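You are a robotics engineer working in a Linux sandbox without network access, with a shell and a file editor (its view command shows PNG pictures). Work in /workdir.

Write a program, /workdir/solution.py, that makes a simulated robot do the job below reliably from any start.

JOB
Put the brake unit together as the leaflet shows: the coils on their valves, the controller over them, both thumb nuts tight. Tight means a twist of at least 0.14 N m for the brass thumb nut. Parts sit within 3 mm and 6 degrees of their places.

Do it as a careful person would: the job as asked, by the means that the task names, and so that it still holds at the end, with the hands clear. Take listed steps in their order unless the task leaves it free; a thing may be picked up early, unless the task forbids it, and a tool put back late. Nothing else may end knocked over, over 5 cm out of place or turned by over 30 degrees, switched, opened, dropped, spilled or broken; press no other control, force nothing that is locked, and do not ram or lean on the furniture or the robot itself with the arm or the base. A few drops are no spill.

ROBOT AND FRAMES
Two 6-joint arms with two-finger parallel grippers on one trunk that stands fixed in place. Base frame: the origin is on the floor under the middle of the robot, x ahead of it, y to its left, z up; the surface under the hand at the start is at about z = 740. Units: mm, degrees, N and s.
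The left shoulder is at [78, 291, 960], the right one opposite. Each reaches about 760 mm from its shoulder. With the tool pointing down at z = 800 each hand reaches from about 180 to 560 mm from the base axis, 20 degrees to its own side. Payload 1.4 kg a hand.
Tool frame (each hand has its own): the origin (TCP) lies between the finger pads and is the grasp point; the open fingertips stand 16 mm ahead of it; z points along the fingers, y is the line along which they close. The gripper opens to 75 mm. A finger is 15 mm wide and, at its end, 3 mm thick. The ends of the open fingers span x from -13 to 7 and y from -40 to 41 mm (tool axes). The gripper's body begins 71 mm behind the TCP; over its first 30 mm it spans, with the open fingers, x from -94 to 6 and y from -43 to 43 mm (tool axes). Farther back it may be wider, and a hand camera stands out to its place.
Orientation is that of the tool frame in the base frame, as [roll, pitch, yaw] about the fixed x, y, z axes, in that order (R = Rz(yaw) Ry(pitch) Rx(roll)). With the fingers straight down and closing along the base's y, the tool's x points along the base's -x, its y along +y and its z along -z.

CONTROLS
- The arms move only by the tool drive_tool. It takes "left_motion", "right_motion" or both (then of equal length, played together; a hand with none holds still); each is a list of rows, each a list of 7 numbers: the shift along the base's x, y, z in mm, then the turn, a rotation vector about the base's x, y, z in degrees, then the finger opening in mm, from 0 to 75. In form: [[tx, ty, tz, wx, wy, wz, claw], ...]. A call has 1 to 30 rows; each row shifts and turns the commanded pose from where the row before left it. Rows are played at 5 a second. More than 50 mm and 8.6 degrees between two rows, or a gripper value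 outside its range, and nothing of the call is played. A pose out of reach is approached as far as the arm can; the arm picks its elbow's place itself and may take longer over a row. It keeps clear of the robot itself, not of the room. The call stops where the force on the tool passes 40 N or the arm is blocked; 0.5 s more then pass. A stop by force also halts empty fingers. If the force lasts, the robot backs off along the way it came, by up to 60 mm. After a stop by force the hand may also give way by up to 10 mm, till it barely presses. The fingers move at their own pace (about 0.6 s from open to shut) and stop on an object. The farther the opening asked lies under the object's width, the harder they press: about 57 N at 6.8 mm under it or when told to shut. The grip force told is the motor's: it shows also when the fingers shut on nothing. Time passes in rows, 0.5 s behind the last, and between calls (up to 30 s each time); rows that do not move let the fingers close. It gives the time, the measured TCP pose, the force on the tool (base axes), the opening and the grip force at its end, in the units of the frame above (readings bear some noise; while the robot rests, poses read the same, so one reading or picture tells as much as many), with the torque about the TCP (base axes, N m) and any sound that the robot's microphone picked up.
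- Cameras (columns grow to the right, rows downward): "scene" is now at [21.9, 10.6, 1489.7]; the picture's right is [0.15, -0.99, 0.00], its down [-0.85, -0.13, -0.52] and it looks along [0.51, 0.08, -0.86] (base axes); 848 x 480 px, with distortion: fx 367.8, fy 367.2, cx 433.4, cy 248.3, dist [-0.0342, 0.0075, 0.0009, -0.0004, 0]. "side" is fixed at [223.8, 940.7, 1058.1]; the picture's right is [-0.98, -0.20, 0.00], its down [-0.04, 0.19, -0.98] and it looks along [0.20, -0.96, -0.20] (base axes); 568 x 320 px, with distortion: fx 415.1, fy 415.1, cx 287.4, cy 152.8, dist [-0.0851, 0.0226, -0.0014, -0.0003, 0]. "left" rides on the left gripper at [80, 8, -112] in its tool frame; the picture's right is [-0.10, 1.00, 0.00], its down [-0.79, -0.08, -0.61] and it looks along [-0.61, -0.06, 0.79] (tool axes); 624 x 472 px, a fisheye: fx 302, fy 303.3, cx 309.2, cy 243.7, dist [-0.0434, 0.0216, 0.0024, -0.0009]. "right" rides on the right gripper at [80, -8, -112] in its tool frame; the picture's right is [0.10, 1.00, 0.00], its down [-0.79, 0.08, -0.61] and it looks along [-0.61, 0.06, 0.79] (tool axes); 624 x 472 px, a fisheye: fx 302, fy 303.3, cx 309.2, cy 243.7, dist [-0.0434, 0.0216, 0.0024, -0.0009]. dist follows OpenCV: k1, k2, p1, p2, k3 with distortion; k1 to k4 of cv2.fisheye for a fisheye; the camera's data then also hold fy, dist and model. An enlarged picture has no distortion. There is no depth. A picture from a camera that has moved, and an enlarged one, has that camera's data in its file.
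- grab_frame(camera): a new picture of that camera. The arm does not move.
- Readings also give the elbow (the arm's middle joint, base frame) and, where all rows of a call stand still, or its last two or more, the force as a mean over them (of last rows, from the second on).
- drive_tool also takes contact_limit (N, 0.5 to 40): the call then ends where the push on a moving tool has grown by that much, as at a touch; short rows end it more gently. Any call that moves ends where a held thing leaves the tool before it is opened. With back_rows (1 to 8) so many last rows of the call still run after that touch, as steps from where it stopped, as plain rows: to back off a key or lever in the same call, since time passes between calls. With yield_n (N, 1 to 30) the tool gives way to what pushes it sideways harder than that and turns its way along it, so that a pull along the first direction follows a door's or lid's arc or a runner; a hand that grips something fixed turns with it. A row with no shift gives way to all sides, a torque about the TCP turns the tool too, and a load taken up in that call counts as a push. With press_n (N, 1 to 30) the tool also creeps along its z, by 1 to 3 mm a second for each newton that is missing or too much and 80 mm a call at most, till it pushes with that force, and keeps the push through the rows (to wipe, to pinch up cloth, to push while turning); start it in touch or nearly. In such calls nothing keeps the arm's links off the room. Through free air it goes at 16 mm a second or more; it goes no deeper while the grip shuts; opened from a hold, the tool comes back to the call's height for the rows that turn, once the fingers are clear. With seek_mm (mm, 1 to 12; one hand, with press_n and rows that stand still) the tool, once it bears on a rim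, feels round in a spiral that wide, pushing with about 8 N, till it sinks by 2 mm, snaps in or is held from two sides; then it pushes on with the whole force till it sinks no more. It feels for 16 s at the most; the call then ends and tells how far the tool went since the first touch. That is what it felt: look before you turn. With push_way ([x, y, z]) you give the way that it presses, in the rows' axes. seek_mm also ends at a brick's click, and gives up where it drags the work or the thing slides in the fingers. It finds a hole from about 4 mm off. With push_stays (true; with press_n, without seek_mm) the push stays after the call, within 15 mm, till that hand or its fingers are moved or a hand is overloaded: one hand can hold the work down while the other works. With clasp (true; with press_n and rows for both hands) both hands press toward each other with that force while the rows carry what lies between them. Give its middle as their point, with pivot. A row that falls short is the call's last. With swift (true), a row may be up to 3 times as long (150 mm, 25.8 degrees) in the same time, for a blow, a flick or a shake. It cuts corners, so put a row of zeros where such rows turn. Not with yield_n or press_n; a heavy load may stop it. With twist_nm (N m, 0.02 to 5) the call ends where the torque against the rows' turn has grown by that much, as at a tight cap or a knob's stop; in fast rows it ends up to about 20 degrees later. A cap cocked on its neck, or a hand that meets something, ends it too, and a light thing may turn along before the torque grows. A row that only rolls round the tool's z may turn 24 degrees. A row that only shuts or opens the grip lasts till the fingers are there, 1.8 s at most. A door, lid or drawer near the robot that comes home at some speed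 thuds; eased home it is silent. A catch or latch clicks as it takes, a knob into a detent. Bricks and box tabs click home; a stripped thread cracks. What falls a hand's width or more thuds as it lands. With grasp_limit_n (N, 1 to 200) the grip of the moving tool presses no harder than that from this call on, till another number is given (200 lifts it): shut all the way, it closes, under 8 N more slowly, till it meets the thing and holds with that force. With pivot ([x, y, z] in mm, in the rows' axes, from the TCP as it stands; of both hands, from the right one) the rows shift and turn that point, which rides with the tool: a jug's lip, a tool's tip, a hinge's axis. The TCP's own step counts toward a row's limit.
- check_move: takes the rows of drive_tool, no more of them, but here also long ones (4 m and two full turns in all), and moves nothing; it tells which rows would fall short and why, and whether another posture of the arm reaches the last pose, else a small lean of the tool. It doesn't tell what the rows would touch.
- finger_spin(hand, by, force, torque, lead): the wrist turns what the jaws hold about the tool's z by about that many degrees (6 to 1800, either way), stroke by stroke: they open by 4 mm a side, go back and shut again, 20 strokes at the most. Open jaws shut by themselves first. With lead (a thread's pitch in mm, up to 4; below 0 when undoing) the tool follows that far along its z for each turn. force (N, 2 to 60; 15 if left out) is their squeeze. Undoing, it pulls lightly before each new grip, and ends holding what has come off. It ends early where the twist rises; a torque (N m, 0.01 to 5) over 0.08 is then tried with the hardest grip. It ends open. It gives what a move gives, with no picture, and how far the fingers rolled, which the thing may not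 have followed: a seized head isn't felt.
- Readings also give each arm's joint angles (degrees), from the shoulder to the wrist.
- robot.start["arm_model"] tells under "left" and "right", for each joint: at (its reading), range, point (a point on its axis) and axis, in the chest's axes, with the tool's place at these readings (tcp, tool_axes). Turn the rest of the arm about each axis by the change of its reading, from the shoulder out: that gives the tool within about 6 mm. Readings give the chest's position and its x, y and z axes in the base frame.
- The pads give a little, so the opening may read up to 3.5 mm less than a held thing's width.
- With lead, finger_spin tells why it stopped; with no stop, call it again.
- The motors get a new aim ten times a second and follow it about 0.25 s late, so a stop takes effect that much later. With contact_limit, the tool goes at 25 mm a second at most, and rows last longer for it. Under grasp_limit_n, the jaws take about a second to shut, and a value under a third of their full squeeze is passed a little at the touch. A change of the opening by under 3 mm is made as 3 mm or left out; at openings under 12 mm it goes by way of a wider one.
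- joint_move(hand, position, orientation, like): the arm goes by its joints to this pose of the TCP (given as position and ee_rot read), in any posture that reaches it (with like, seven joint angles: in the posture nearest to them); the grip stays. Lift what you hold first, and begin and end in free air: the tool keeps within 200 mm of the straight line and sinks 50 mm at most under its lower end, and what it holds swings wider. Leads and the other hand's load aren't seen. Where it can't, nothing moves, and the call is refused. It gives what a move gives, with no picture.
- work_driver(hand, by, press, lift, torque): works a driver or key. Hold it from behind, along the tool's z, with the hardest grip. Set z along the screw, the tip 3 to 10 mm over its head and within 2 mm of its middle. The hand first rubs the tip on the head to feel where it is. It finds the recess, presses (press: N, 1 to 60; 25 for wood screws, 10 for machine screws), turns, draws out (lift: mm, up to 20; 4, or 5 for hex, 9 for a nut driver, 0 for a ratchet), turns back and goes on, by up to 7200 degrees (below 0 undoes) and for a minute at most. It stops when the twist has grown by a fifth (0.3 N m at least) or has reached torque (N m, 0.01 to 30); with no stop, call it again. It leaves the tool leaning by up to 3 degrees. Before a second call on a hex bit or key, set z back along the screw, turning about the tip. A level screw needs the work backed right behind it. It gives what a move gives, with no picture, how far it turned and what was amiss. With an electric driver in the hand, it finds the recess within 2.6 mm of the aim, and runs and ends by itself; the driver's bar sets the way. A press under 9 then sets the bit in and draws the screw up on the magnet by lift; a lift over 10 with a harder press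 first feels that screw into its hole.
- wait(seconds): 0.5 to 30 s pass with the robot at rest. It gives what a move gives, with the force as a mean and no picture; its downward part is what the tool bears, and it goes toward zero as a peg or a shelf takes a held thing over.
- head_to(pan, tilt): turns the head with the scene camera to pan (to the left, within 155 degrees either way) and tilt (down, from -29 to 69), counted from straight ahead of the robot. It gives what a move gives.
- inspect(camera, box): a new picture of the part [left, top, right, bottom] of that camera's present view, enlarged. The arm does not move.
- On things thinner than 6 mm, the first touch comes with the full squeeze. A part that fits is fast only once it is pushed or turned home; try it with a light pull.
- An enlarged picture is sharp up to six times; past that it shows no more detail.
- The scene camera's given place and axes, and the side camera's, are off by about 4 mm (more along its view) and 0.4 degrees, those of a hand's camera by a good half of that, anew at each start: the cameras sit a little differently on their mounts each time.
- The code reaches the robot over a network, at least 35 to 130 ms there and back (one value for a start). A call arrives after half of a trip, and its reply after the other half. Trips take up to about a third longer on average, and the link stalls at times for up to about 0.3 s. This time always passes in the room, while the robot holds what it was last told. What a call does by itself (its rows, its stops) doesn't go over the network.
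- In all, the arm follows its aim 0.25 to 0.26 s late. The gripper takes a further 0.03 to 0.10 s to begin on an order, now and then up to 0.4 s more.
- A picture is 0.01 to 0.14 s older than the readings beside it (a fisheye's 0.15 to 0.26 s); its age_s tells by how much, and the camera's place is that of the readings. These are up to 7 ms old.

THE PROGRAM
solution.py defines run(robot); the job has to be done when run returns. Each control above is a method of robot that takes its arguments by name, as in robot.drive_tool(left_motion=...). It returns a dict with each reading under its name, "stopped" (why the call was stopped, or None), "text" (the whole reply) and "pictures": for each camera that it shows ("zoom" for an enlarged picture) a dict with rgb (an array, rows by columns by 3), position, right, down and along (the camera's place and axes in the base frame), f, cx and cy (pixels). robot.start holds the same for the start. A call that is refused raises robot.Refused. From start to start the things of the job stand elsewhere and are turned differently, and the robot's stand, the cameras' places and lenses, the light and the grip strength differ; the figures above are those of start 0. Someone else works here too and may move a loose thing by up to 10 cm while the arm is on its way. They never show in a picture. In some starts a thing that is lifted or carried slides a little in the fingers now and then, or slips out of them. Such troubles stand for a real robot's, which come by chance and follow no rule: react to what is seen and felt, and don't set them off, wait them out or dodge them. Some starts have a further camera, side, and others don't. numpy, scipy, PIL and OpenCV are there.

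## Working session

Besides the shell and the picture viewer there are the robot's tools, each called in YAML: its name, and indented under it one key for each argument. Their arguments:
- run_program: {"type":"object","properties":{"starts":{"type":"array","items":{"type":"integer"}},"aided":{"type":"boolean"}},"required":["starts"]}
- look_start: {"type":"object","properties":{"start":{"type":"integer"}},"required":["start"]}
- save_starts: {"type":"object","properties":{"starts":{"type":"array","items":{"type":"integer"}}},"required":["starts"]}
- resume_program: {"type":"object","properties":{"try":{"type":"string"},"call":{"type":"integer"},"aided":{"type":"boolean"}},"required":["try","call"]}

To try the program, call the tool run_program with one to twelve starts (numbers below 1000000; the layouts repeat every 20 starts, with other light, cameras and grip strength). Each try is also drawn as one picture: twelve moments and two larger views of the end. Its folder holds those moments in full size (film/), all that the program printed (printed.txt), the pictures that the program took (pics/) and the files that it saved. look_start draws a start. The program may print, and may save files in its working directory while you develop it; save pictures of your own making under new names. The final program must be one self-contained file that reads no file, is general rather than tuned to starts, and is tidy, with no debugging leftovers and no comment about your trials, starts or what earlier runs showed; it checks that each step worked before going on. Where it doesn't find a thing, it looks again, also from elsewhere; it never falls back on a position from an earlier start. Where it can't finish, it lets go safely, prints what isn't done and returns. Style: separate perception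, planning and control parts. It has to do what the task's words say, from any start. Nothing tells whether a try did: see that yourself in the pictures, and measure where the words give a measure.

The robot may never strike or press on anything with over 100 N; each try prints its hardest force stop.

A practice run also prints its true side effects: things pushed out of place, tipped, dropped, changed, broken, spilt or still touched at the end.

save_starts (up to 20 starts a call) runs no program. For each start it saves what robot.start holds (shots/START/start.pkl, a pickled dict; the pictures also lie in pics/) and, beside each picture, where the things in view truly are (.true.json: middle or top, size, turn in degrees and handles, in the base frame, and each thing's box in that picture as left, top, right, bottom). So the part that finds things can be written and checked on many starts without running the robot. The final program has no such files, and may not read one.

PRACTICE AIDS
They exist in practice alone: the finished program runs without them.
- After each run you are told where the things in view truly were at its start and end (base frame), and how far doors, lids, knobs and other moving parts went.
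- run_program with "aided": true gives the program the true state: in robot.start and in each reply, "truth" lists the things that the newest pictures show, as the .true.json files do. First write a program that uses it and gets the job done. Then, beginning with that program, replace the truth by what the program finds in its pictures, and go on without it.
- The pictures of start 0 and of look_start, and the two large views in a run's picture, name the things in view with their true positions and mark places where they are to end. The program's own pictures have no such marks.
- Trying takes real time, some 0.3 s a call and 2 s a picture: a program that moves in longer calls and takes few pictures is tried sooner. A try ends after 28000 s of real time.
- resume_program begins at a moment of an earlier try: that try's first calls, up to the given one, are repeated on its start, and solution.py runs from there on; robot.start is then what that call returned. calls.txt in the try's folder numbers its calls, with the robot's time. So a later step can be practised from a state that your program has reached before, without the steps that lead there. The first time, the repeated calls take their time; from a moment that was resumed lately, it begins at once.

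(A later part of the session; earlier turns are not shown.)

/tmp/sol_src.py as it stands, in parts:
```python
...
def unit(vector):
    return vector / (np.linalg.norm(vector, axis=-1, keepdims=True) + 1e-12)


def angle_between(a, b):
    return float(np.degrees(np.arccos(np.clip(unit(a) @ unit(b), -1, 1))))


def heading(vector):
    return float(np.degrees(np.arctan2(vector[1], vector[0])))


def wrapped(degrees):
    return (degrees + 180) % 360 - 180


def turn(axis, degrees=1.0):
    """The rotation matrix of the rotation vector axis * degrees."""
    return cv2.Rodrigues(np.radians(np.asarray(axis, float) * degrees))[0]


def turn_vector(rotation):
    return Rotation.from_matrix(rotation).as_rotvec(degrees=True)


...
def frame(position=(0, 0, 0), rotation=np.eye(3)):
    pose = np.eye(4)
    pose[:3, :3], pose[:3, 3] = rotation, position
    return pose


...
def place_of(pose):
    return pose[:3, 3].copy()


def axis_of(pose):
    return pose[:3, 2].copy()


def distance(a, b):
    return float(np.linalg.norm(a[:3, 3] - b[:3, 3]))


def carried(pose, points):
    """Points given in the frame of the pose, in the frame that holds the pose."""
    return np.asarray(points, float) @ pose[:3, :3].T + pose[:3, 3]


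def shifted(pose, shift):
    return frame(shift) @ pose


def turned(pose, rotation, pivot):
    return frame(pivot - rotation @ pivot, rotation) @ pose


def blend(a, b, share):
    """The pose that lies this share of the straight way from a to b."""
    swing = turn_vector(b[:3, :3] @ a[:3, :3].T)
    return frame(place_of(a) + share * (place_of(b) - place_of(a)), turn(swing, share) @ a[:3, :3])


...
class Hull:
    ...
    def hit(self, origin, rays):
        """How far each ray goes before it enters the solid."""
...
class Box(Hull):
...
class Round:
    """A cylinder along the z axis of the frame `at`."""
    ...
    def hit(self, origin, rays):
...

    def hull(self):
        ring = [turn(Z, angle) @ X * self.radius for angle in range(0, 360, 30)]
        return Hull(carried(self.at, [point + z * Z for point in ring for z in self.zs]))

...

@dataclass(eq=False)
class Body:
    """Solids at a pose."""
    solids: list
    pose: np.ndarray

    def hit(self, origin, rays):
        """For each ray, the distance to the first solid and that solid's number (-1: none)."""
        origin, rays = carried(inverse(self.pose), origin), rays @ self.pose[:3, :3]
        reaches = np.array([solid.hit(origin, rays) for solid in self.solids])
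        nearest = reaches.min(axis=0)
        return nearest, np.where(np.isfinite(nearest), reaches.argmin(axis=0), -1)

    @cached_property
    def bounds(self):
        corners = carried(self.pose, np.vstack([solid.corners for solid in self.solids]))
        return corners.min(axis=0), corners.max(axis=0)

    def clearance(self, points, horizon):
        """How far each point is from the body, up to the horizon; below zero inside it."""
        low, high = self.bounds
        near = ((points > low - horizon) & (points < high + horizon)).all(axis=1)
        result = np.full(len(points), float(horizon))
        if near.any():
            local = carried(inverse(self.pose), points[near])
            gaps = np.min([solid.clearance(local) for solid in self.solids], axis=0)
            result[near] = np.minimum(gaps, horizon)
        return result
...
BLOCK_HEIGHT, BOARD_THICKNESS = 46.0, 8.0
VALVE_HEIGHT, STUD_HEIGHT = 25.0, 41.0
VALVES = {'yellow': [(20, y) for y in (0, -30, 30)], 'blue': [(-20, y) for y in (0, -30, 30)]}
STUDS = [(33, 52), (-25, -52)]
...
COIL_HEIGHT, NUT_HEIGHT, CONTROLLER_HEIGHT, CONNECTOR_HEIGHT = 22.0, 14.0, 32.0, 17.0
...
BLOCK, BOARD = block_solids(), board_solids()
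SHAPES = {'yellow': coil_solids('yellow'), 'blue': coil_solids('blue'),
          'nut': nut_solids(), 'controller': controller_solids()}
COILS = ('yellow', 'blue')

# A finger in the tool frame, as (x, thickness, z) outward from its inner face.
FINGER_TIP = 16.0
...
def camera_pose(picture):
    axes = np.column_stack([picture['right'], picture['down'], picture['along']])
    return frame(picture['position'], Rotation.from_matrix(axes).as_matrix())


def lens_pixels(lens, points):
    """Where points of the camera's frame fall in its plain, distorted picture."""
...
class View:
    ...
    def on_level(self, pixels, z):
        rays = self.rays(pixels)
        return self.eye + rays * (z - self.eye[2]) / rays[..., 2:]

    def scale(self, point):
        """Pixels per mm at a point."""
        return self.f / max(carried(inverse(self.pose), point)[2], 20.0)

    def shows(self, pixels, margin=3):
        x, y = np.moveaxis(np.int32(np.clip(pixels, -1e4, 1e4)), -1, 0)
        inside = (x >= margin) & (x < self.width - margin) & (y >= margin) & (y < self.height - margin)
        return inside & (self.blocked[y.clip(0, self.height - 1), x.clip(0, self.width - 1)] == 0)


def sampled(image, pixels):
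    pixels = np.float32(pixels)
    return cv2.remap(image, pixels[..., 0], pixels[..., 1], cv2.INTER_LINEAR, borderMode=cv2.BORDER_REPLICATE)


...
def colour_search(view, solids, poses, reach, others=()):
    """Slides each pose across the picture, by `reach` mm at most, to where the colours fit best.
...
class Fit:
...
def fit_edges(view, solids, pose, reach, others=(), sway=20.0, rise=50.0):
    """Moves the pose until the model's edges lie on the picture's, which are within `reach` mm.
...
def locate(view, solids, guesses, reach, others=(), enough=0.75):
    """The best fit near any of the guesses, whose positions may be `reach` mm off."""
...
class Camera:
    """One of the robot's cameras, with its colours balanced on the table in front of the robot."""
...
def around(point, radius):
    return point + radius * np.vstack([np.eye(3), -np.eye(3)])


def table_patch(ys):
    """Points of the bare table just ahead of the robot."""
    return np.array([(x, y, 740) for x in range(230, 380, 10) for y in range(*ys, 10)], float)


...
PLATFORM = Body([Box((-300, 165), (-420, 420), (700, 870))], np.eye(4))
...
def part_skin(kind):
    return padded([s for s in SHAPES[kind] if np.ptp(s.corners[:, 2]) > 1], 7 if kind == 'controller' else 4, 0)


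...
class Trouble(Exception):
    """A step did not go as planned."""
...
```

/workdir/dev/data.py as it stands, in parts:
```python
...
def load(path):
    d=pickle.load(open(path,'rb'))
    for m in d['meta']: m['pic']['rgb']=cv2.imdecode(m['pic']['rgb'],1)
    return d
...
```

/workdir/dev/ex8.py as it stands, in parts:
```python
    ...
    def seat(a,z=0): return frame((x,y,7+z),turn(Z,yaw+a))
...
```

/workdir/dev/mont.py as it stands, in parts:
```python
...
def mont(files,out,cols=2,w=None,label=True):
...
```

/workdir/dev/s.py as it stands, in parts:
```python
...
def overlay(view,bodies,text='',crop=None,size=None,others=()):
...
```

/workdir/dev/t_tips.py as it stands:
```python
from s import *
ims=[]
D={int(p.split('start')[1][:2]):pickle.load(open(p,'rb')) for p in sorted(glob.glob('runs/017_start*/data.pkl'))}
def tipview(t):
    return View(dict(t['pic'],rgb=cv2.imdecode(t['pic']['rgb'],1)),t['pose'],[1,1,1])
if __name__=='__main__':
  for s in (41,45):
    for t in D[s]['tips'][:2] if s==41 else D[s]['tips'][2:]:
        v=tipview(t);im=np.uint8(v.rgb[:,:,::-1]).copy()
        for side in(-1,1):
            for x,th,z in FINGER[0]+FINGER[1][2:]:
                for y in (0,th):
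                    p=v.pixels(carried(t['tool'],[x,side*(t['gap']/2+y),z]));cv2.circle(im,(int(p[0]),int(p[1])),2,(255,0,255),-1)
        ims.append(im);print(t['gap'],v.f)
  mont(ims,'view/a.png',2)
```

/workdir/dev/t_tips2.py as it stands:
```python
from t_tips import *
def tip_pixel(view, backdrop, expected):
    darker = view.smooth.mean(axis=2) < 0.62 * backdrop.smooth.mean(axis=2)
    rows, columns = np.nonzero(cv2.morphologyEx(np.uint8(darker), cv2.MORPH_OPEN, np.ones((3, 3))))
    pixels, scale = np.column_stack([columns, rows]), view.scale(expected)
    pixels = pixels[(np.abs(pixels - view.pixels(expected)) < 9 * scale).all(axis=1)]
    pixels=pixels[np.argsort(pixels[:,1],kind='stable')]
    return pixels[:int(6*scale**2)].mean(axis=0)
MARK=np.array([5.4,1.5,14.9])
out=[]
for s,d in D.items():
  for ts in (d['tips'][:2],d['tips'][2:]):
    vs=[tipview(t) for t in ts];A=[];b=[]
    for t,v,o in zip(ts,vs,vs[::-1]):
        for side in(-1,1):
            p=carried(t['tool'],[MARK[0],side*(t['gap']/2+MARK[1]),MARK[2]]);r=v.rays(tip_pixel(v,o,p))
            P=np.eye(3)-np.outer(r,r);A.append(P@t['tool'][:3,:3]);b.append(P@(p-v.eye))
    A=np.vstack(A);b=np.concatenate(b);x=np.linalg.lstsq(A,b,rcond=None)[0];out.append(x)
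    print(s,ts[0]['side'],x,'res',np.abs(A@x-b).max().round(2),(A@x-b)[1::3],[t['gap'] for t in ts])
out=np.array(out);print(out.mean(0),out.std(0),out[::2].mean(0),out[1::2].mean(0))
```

```bash
cd /workdir
python3 - <<'E'
import re
p='/workdir/src/10_geometry.py';s=open(p).read()
s=s.replace('''    def hull(self):
        ring''','''    def moved(self, pose):
        return Round(self.radius, self.zs, self.colour, pose @ self.at, self.rims, self.sides)

    def hull(self):
        ring''')
s=s.replace('''def turned(pose''','''def raised(pose, rise):
    return shifted(pose, rise * Z)


def spun(pose, degrees):
    """The pose turned about its own z axis."""
    return pose @ frame(rotation=turn(Z, degrees))


def swing_between(a, b):
    """The rotation vector that takes pose a's axes to pose b's."""
    return turn_vector(b[:3, :3] @ a[:3, :3].T)


def turned(pose''')
s=s.replace('''    swing = turn_vector(b[:3, :3] @ a[:3, :3].T)
    return frame(place_of(a) + share * (place_of(b) - place_of(a)), turn(swing, share) @ a[:3, :3])''','''    return frame(place_of(a) + share * (place_of(b) - place_of(a)), turn(swing_between(a, b), share) @ a[:3, :3])''')
open(p,'w').write(s)
p='/workdir/src/20_kit.py';s=open(p).read()
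s=s.replace('''# A finger in the tool''','''

@dataclass(eq=False)
class Part:
    kind: str
    pose: np.ndarray

    @property
    def body(self):
        return Body(SHAPES[self.kind], self.pose)

    def on(self, block):
        return Part(self.kind, block @ self.pose)


# The parts' places in the block's frame, in the leaflet's order.
CONTROLLER_SEAT = Part('controller', frame((0, 0, CONTROLLER_HEIGHT)))
COIL_SEATS = [Part(kind, frame((x, y, COIL_HEIGHT / 2))) for kind in COILS for x, y in VALVES[kind]]
NUT_SEATS = [Part('nut', frame((x, y, CONTROLLER_HEIGHT + NUT_HEIGHT / 2))) for x, y in STUDS]
SEATS = COIL_SEATS + [CONTROLLER_SEAT] + NUT_SEATS

# How far over its place a part meets its valve or studs, and how wide it is between the fingers.
ENTRY = {'yellow': VALVE_HEIGHT, 'blue': VALVE_HEIGHT, 'controller': STUD_HEIGHT,
         'nut': STUD_HEIGHT - CONTROLLER_HEIGHT}
WIDTH = {'yellow': 22.0, 'blue': 22.0, 'controller': 24.0, 'nut': 25.0}

# A finger in the tool''')
open(p,'w').write(s)
E
cat > src/45_survey.py <<'E'
# =============================================================================
# Perception: the survey of the table
# =============================================================================

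TABLE_GUESS = 740.0
SEARCH_TILES = [(xs, ys) for xs in ((210, 500), (470, 740)) for ys in ((-580, 40), (0, 620))]


def area_points(xs, ys, level):
    return np.array([(x, y, z) for x in xs for y in ys for z in (level, level + 30)], float)


def spots(view, colours, level, size, least):
    """Where patches of these colours, `size` mm wide, show over a level: (strength, point) pairs."""
    evidence = np.max([view.evidence[colour] for colour in colours], axis=0).clip(-1, 3)
    width = size * view.scale(view.on_level(view.centre, level))
    strength = cv2.GaussianBlur(evidence, (0, 0), width / 3)
    peaks = strength >= cv2.dilate(strength, np.ones((int(2 * width) | 1,) * 2))
    rows, columns = np.nonzero(peaks & (strength > least) & (view.blocked == 0))
    found = zip(strength[rows, columns], view.on_level(np.column_stack([columns, rows]), level))
    return sorted(found, key=lambda spot: -spot[0])


def across_sight(eye, a, b):
    """How far apart two points seem from the eye, in mm at the first one."""
    return float(np.linalg.norm(np.cross(a - eye, unit(b - eye))))


def attitudes(kind):
    """The ways in which a loose part may stand, lean or lie."""
    if kind == 'controller':
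        return [turn(Z, yaw) for yaw in range(0, 360, 10)]
    return [turn(Z, yaw) @ turn(Y, tilt) for tilt, step in ((0, 360), (180, 360), (25, 60), (55, 45), (90, 20))
            for yaw in range(0, 360, step)]


def lowered(part, eye, ground, level):
    """The part's pose slid along the line of sight to the lowest place where it is free and in view."""
    sight, skin = unit(place_of(part.pose) - eye), part_skin(part.kind)[:, :3]
    for height in np.arange(level, level + 130, 1.5):
        pose = shifted(part.pose, sight * (height - carried(part.pose, skin)[:, 2].min()) / sight[2])
        points = carried(pose, skin)
        reach, rays = np.linalg.norm(points - eye, axis=1), unit(points - eye)
        if all(body.clearance(points, 1).min() > -2.5 for body in ground):
            if np.mean(np.min([body.hit(eye, rays)[0] for body in ground], axis=0) < reach - 3) < 0.75:
                break
    return pose


def recognise(view, kinds, point, reach, ground, level):
    """The part of one of these kinds that shows near the point, or None."""
    fits = []
    for kind in kinds:
        place = place_of(lowered(Part(kind, frame(point)), view.eye, ground, level))
        guesses = [frame(place, rotation) for rotation in attitudes(kind)]
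        ranked = colour_search(view, SHAPES[kind], guesses, reach, ground)
        fits += [(score, kind, pose) for score, pose in ranked[:5]]
    top = max(score for score, _, _ in fits)
    best = (0.0, None)
    for _, kind, pose in (entry for entry in fits if entry[0] > max(0.6 * top, 30)):
        for span in (4, 2.5) if kind == 'controller' else (2, 1.2):
            fit = fit_edges(view, SHAPES[kind], pose, span, ground, rise=8 if kind == 'controller' else 2)
            pose = fit.pose
        if fit.support > 0.4 and fit.colour > 0.5:
            best = max(best, (fit.support + fit.score / top, Part(kind, pose)), key=lambda entry: entry[0])
    part = best[1]
    return part and Part(part.kind, lowered(part, view.eye, ground, level))


class Clutter:
    """Whatever else stands on the table, taken to rise steeply from its outline."""
    CELL, SLOPE, HIGHEST, CORNER = 4.0, 1.9, 150.0, np.array([260.0, -720])

    def __init__(self, view, level):
        cells = np.moveaxis(np.mgrid[:160, :360], 0, -1) * self.CELL + self.CORNER
        pixels = view.pixels(np.dstack([cells, np.full(cells.shape[:2], level)]))
        foreign = view.shows(pixels) & (sampled(cv2.blur(view.evidence['table'], (3, 3)), pixels) < -2)
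        foreign = cv2.morphologyEx(np.uint8(foreign), cv2.MORPH_OPEN, cv2.getStructuringElement(cv2.MORPH_ELLIPSE, (11, 11)))
        self.depth = (cv2.distanceTransform(foreign, cv2.DIST_L2, 5)
                      - cv2.distanceTransform(1 - foreign, cv2.DIST_L2, 5)) * self.CELL
        self.level = level
        self.bounds = np.array([self.CORNER[0], -2000, level]), np.array([2000, 2000, level + self.HIGHEST])

    def inside(self, points):
        """How far within the outline the points lie; below zero outside it."""
        cells = np.int32((points[..., :2] - self.CORNER) / self.CELL).clip(0, np.array(self.depth.shape) - 1)
        return self.depth[cells[..., 0], cells[..., 1]]

    def clearance(self, points, horizon):
        over = points[:, 2] - self.level
        flank = (over - self.SLOPE * self.inside(points)) / np.hypot(1, self.SLOPE)
        return np.minimum(np.maximum(flank, over - self.HIGHEST), horizon)


@dataclass
class Scene:
    block: np.ndarray
    filled: list  # the seats that hold their parts
    loose: list
    clutter: Clutter = None

    @property
    def level(self):
        return self.block[2, 3] - BLOCK_HEIGHT - BOARD_THICKNESS

    @property
    def ground(self):
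        """What a loose part can rest on."""
        return [Body(BOARD[:1], self.block), Body(BLOCK[:3], self.block)] + [
            seat.on(self.block).body for seat in self.filled if seat is CONTROLLER_SEAT]

    def lacking(self, kind):
        return sum(seat.kind == kind for seat in SEATS if seat not in self.filled) - sum(
            part.kind == kind for part in self.loose)

    def obstacles(self, *without):
        table = Body([Box((-500, 1500), (-1500, 1500), (-100, 0))], frame(self.level * Z))
        parts = [part for part in self.loose if part not in without]
        parts += [seat.on(self.block) for seat in self.filled if seat not in without]
        return [PLATFORM, table, self.clutter, Body(BOARD, self.block), Body(BLOCK, self.block)] + [
            part.body for part in parts]


class Scout:
    """Finds the block and the parts with the head's camera, while the arms are parked."""

    def __init__(self, robot):
        robot.head_to(pan=0, tilt=58)
        self.camera = Camera(robot, 'scene', table_patch((-300, 300)))
        self.block, self.known = None, []

    def find_block(self):
        """The block is told by its red plugs; on the leaflet's drawings its edges don't fit."""
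        level = TABLE_GUESS + BLOCK_HEIGHT + BOARD_THICKNESS
        view = self.camera.view(area_points((300, 700), (-450, 450), level))
        for _, plugs in spots(view, ['red'], level - 17, 30, -0.9):
            guess = frame(plugs + [49, 0, 17])
            close = self.camera.view(around(place_of(guess), 110))
            fit = locate(close, BLOCK, [spun(guess, yaw) for yaw in (0, -12, 12)], 20)
            if fit.support > 0.55 and angle_between(axis_of(fit.pose), Z) < 8:
                upright = frame(place_of(fit.pose), turn(Z, heading(fit.pose[:3, 0])))
                return fit_edges(close, BLOCK, upright, 1.5, sway=0.01, rise=2).pose
        raise Trouble('the valve block is not to be seen')

    def filled_seats(self):
        view = self.camera.view(around(carried(self.block, [0, 0, 10]), 95))

        def holds(seat, rises=(0,)):
            for pose in (raised(seat.on(self.block).pose, rise) for rise in rises):
                fit = fit_edges(view, SHAPES[seat.kind], pose, 2, sway=3, rise=0.5)
                if fit.support > 0.35 and fit.colour > 0.3 and distance(fit.pose, pose) < 2.8:
                    return True
            return False
        if holds(CONTROLLER_SEAT):
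            return COIL_SEATS + [CONTROLLER_SEAT] + [seat for seat in NUT_SEATS if holds(seat, (0, 3, 6, 9))]
        return [seat for seat in COIL_SEATS if holds(seat)]

    def examine(self, scene, kinds, point, size):
        """Adds the part that shows at the point to the scene, from memory if it hasn't moved."""
        eye = place_of(self.camera.pose)
        present = scene.loose + [seat.on(scene.block) for seat in scene.filled]
        if any(across_sight(eye, point, place_of(part.pose)) < size for part in present
               if (part.kind == 'controller') == ('controller' in kinds)):
            return
        view = self.camera.view(around(point, 2.2 * size))
        for part in self.known:
            if part.kind in kinds and across_sight(eye, point, place_of(part.pose)) < size:
                fit = fit_edges(view, SHAPES[part.kind], part.pose, 2, scene.ground, rise=0.5)
                if fit.support > 0.5 and distance(fit.pose, part.pose) < 2:
                    scene.loose.append(part)
                    return
        part = recognise(view, kinds, point, 0.7 * size, scene.ground, scene.level)
        if part and scene.lacking(part.kind) > 0 and not any(
                other.kind == part.kind and distance(other.pose, part.pose) < 15 for other in present):
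            scene.loose.append(part)

    def survey(self):
        if self.block is None:
            self.block = self.find_block()
        scene = Scene(self.block, self.filled_seats(), [])
        fixed = [Body(BOARD, scene.block), Body(BLOCK, scene.block)]
        wide = self.camera.view(area_points((260, 900), (-720, 720), scene.level))
        for _, point in spots(wide, ['black'], scene.level + CONTROLLER_HEIGHT, 60, 0.0):
            if scene.lacking('controller') and 230 < point[0] < 760 and abs(point[1]) < 620:
                self.examine(scene, ['controller'], point, 55)
        wide.blockers = fixed + [part.body for part in scene.loose + [seat.on(scene.block) for seat in scene.filled]]
        del wide.blocked
        scene.clutter = Clutter(wide, scene.level)
        seeds = []
        for tile in SEARCH_TILES:
            view = self.camera.view(area_points(*tile, scene.level))
            seeds += spots(view, ['yellow', 'blue', 'copper', 'brass', 'brass side'], scene.level + 11, 14, 0.3)
        for _, point in sorted(seeds, key=lambda seed: -seed[0]):
            if any(map(scene.lacking, SHAPES)) and scene.clutter.inside(point) < 20:
                self.examine(scene, [*COILS, 'nut'], point, 15)
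        self.known = list(scene.loose)
        return scene


E
cat > dev/fake.py <<'E'
from s import *
from sol_src import camera_pose
class Fake:
    def __init__(s,path):
        s.d=d=pickle.load(open(path,'rb'));s.n=0
        for p in d['tiles']+[d['plain']]: p['rgb']=cv2.imdecode(p['rgb'],1)
        s.truth=list({(t['name'],tuple(t['centre'])):t for t in d['truth']}.values())
    def head_to(s,**k): pass
    def grab_frame(s,camera): return dict(pictures={camera:s.d['plain']})
    def inspect(s,camera,box):
        s.n+=1;p=s.d['plain'];T=camera_pose(p);l,t,r,b=box
        K=np.array([[p['f'],0,p['cx']],[0,p['fy'],p['cy']],[0,0,1]])
        u=cv2.undistortPoints(np.float64([[[(l+r)/2,(t+b)/2]],[[l,(t+b)/2]],[[r,(t+b)/2]],[[(l+r)/2,t]],[[(l+r)/2,b]]]),K,np.array(p['dist']))[:,0]
        ray=unit(np.c_[u,np.ones(5)]);z=ray[0];x=unit(np.cross(Y,z));R=np.column_stack([x,np.cross(z,x),z]);q=ray@R
        f=min(424/np.abs(q[1:3,0]/q[1:3,2]).max(),241/np.abs(q[3:,1]/q[3:,2]).max());R=T[:3,:3]@R
        g=np.stack(np.meshgrid(np.arange(848)-423.5,np.arange(482)-240.5),-1)/f;rays=np.dstack([g,np.ones((482,848))])@R.T
        px=lens_pixels(p,rays.reshape(-1,3)@T[:3,:3]).reshape(482,848,2);im=sampled(p['rgb'],px)
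        Ki=np.linalg.inv([[f,0,423.5],[0,f,240.5],[0,0,1]])
        for tl in s.d['tiles']:
            H=np.array([[tl['f'],0,tl['cx']],[0,tl['f'],tl['cy']],[0,0,1]])@camera_pose(tl)[:3,:3].T@R@Ki
            m=cv2.warpPerspective(np.pad(np.ones((tl['rgb'].shape[0]-12,tl['rgb'].shape[1]-12),np.uint8),6),H,(848,482),flags=cv2.WARP_INVERSE_MAP|cv2.INTER_NEAREST)>0
            if m.any():
                src=tl['rgb'] if tl['f']<1.3*f else cv2.GaussianBlur(tl['rgb'],(0,0),0.4*tl['f']/f)
                im[m]=cv2.warpPerspective(src,H,(848,482),flags=cv2.WARP_INVERSE_MAP|cv2.INTER_CUBIC)[m]
        return dict(pictures=dict(zoom=dict(rgb=im,f=f,cx=423.5,cy=240.5,position=p['position'],right=R[:,0],down=R[:,1],along=R[:,2])))
def kind(n): return 'yellow' if 'yellow' in n else 'blue' if 'blue valve' in n else 'nut' if 'nut' in n else 'controller' if 'contr' in n else 'block' if 'block' in n else 'other'
E
cat > dev/t_survey.py <<'E'
from fake import *
rec=sol_src.recognise;ims=[];cl=[];scenes={}
def recognise(view,kinds,point,*a):
    t=time.time();p=rec(view,kinds,point,*a);b=p.body if p else Body(SHAPES['nut'],frame(point))
    f=fit_edges(view,b.solids,b.pose,1,a[1],rise=1) if p else Fit(None)
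    ims.append(overlay(view,[b],'%d %s %.1fs\ns%.2f c%.1f t%d'%(S,p and p.kind,time.time()-t,f.support,f.colour,angle_between(axis_of(b.pose),Z)),90 if 'controller' in kinds else 24,130));return p
sol_src.recognise=recognise
for path in sorted(glob.glob('runs/017_start*/data.pkl')):
    S=int(path.split('start')[1][:2])
    if len(sys.argv)>1 and str(S) not in sys.argv: continue
    r=Fake(path);t0=time.time();sc=Scout(r);scene=sc.survey();scenes[S]=scene
    tb=[t for t in r.truth if kind(t['name'])=='block']
    print(S,'%.0fs'%(time.time()-t0),r.n,'pics; block',place_of(scene.block)-(np.array(tb[0]['centre'])+[-28,0,3] if tb else 0),'%.1f'%heading(scene.block[:,0]),'filled',len(scene.filled),'lacking',[scene.lacking(k) for k in SHAPES])
    for p in scene.loose:
        c=carried(p.pose,[0,0,-7.5*(p.kind=='controller')]);t=min((t for t in r.truth if kind(t['name'])==p.kind),key=lambda t:np.linalg.norm(c-t['centre']));e=c-t['centre'];tl=angle_between(axis_of(p.pose),Z)
        if np.linalg.norm(e)>9 or abs(tl-t['tilt'])>6 or (p.kind=='controller' and abs(wrapped(heading(p.pose[:,0])-90-t['yaw']))>2): print('    ',p.kind,t['centre'],e,'tilt %.0f/%d'%(tl,t['tilt']),'%.0f/%d'%(heading(p.pose[:,0])-90,t['yaw']))
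    cl.append(cv2.cvtColor(np.uint8(np.clip(scene.clutter.depth[::-1,::-1]*2+(scene.clutter.depth[::-1,::-1]>0)*100,0,255)),cv2.COLOR_GRAY2BGR))
mont(ims,'view/a.png',13);mont(cl,'view/b.png',4);pickle.dump(scenes,open('dev/scenes.pkl','wb'))
E
python3 dev/t_survey.py
```

```text
41 13s 17 pics; block [1.89 1.77 4.48] 0.1 filled 0 lacking [0, 0, 0, 0]
42 14s 17 pics; block [ 6.79 -3.06 -6.45] -0.0 filled 0 lacking [0, 0, 0, 0]
     controller [592.0, -51.0, 772.0] [ 10.53  -3.45 -12.29] tilt 0/0 -58/-58
     yellow [514.0, 414.0, 751.0] [ 6.36 -3.31 -6.26] tilt 1/0 -90/18
     yellow [613.0, 276.0, 759.0] [ 7.63 -2.29 -8.44] tilt 0/0 -30/81
     yellow [459.0, 451.0, 751.0] [ 6.2  -3.58 -6.29] tilt 1/0 -90/150
     blue [581.0, 230.0, 759.0] [ 7.59 -2.4  -8.39] tilt 0/0 -90/-116
     blue [471.0, 211.0, 759.0] [ 7.26 -2.39 -8.38] tilt 0/0 -90/6
43 15s 18 pics; block [ 0.29 -3.25 -3.5 ] -0.1 filled 0 lacking [0, 0, 0, 0]
44 13s 18 pics; block [2.92 8.78 3.89] 0.3 filled 0 lacking [0, 0, 0, 0]
     controller [553.0, -206.0, 772.0] [ 7.47  7.95 -1.77] tilt 0/0 40/40
     nut [345.0, -238.0, 747.0] [3.67 8.7  3.99] tilt 1/0 -90/-110
     nut [421.0, -299.0, 755.0] [4.46 8.73 1.92] tilt 0/0 -90/105
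     blue [584.0, 130.0, 759.0] [3.42 9.8  2.1 ] tilt 1/0 -90/178
     yellow [505.0, 91.0, 759.0] [3.04 9.3  2.09] tilt 1/0 -90/117
     blue [552.0, 230.0, 759.0] [2.79 9.81 2.07] tilt 1/0 -90/-107
     blue [442.0, 227.0, 759.0] [2.15 8.88 2.04] tilt 1/0 -90/-13
45 11s 17 pics; block [-11.91   5.28  -0.2 ] 0.1 filled 0 lacking [0, 0, 0, 0]
     controller [599.0, -136.0, 772.0] [-7.35  4.05 -7.1 ] tilt 1/0 -172/-172
     nut [311.0, -226.0, 747.0] [-12.27   3.56  -0.19] tilt 0/0 -90/-85
     nut [480.0, -171.0, 755.0] [-11.41   4.47  -2.19] tilt 0/0 -90/-167
     yellow [486.0, 347.0, 751.0] [-14.48   4.81  -0.15] tilt 0/0 -90/14
     yellow [533.0, 124.0, 759.0] [-12.32   5.63  -2.15] tilt 0/0 -90/-161
     yellow [383.0, 143.0, 751.0] [-13.22   5.24  -0.14] tilt 0/0 -90/6
     blue [430.0, 201.0, 759.0] [-12.28   5.85  -2.16] tilt 0/0 -90/125
     blue [660.0, 146.0, 751.0] [-14.36   5.17  -0.16] tilt 0/0 -90/126
     blue [412.0, 77.0, 759.0] [-11.85   5.47  -2.17] tilt 0/0 -91/-88
46 36s 41 pics; block [3.07 4.92 1.  ] -0.4 filled 0 lacking [0, 0, 0, 0]
47 34s 41 pics; block [ 1.81 -5.18 10.52] -0.2 filled 0 lacking [0, 0, 0, 0]
     controller [507.0, -170.0, 772.0] [ 4.87 -6.74  4.87] tilt 0/0 -211/149
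     nut [269.0, -180.0, 747.0] [ 0.27 -4.15 10.57] tilt 0/0 -89/-148
     yellow [446.0, 318.0, 750.0] [ 1.03 -6.69 11.67] tilt 90/90 -83/-179
     nut [386.0, -152.0, 749.0] [ 0.4  -5.1  10.05] tilt 16/15 -90/-8
     yellow [549.0, 339.0, 751.0] [ 2.1  -6.16 10.69] tilt 1/0 -90/54
     yellow [571.0, 201.0, 759.0] [ 2.88 -5.5   8.69] tilt 1/0 -90/-164
     blue [511.0, 237.0, 759.0] [ 2.97 -5.25  8.65] tilt 1/0 -90/-90
     blue [663.0, -53.0, 751.0] [ 1.29 -5.78 10.62] tilt 1/0 -90/152
     blue [326.0, 76.0, 751.0] [ 0.93 -4.75 10.6 ] tilt 0/0 -90/145
48 11s 17 pics; block [490.07   8.14 786.67] 0.1 filled 0 lacking [0, 0, 0, 0]
     controller [625.0, -165.0, 772.0] [-1.57 -2.43 -9.03] tilt 4/6 -182/177
     nut [464.0, -188.0, 755.0] [-3.08 -2.86 -9.3 ] tilt 0/0 -89/-118
     yellow [466.0, 268.0, 759.0] [-4.68 -1.84 -9.26] tilt 0/0 -90/140
     yellow [512.0, -96.0, 759.0] [-3.4  -2.46 -9.22] tilt 1/0 -90/104
     yellow [446.0, 134.0, 759.0] [-4.2  -1.8  -9.26] tilt 0/0 -90/41
     blue [550.0, 269.0, 759.0] [-4.58 -1.8  -9.26] tilt 0/0 -90/70
     blue [667.0, 189.0, 751.0] [-6.51 -2.42 -7.21] tilt 1/0 -90/-168
     blue [513.0, 338.0, 751.0] [-6.34 -3.16 -7.26] tilt 0/0 -90/71
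49 12s 19 pics; block [-0.32  5.79  3.96] -0.0 filled 0 lacking [0, 0, 0, 0]
50 33s 39 pics; block [ 0.62 -1.67  7.8 ] 0.3 filled 0 lacking [0, 0, 0, 0]
```

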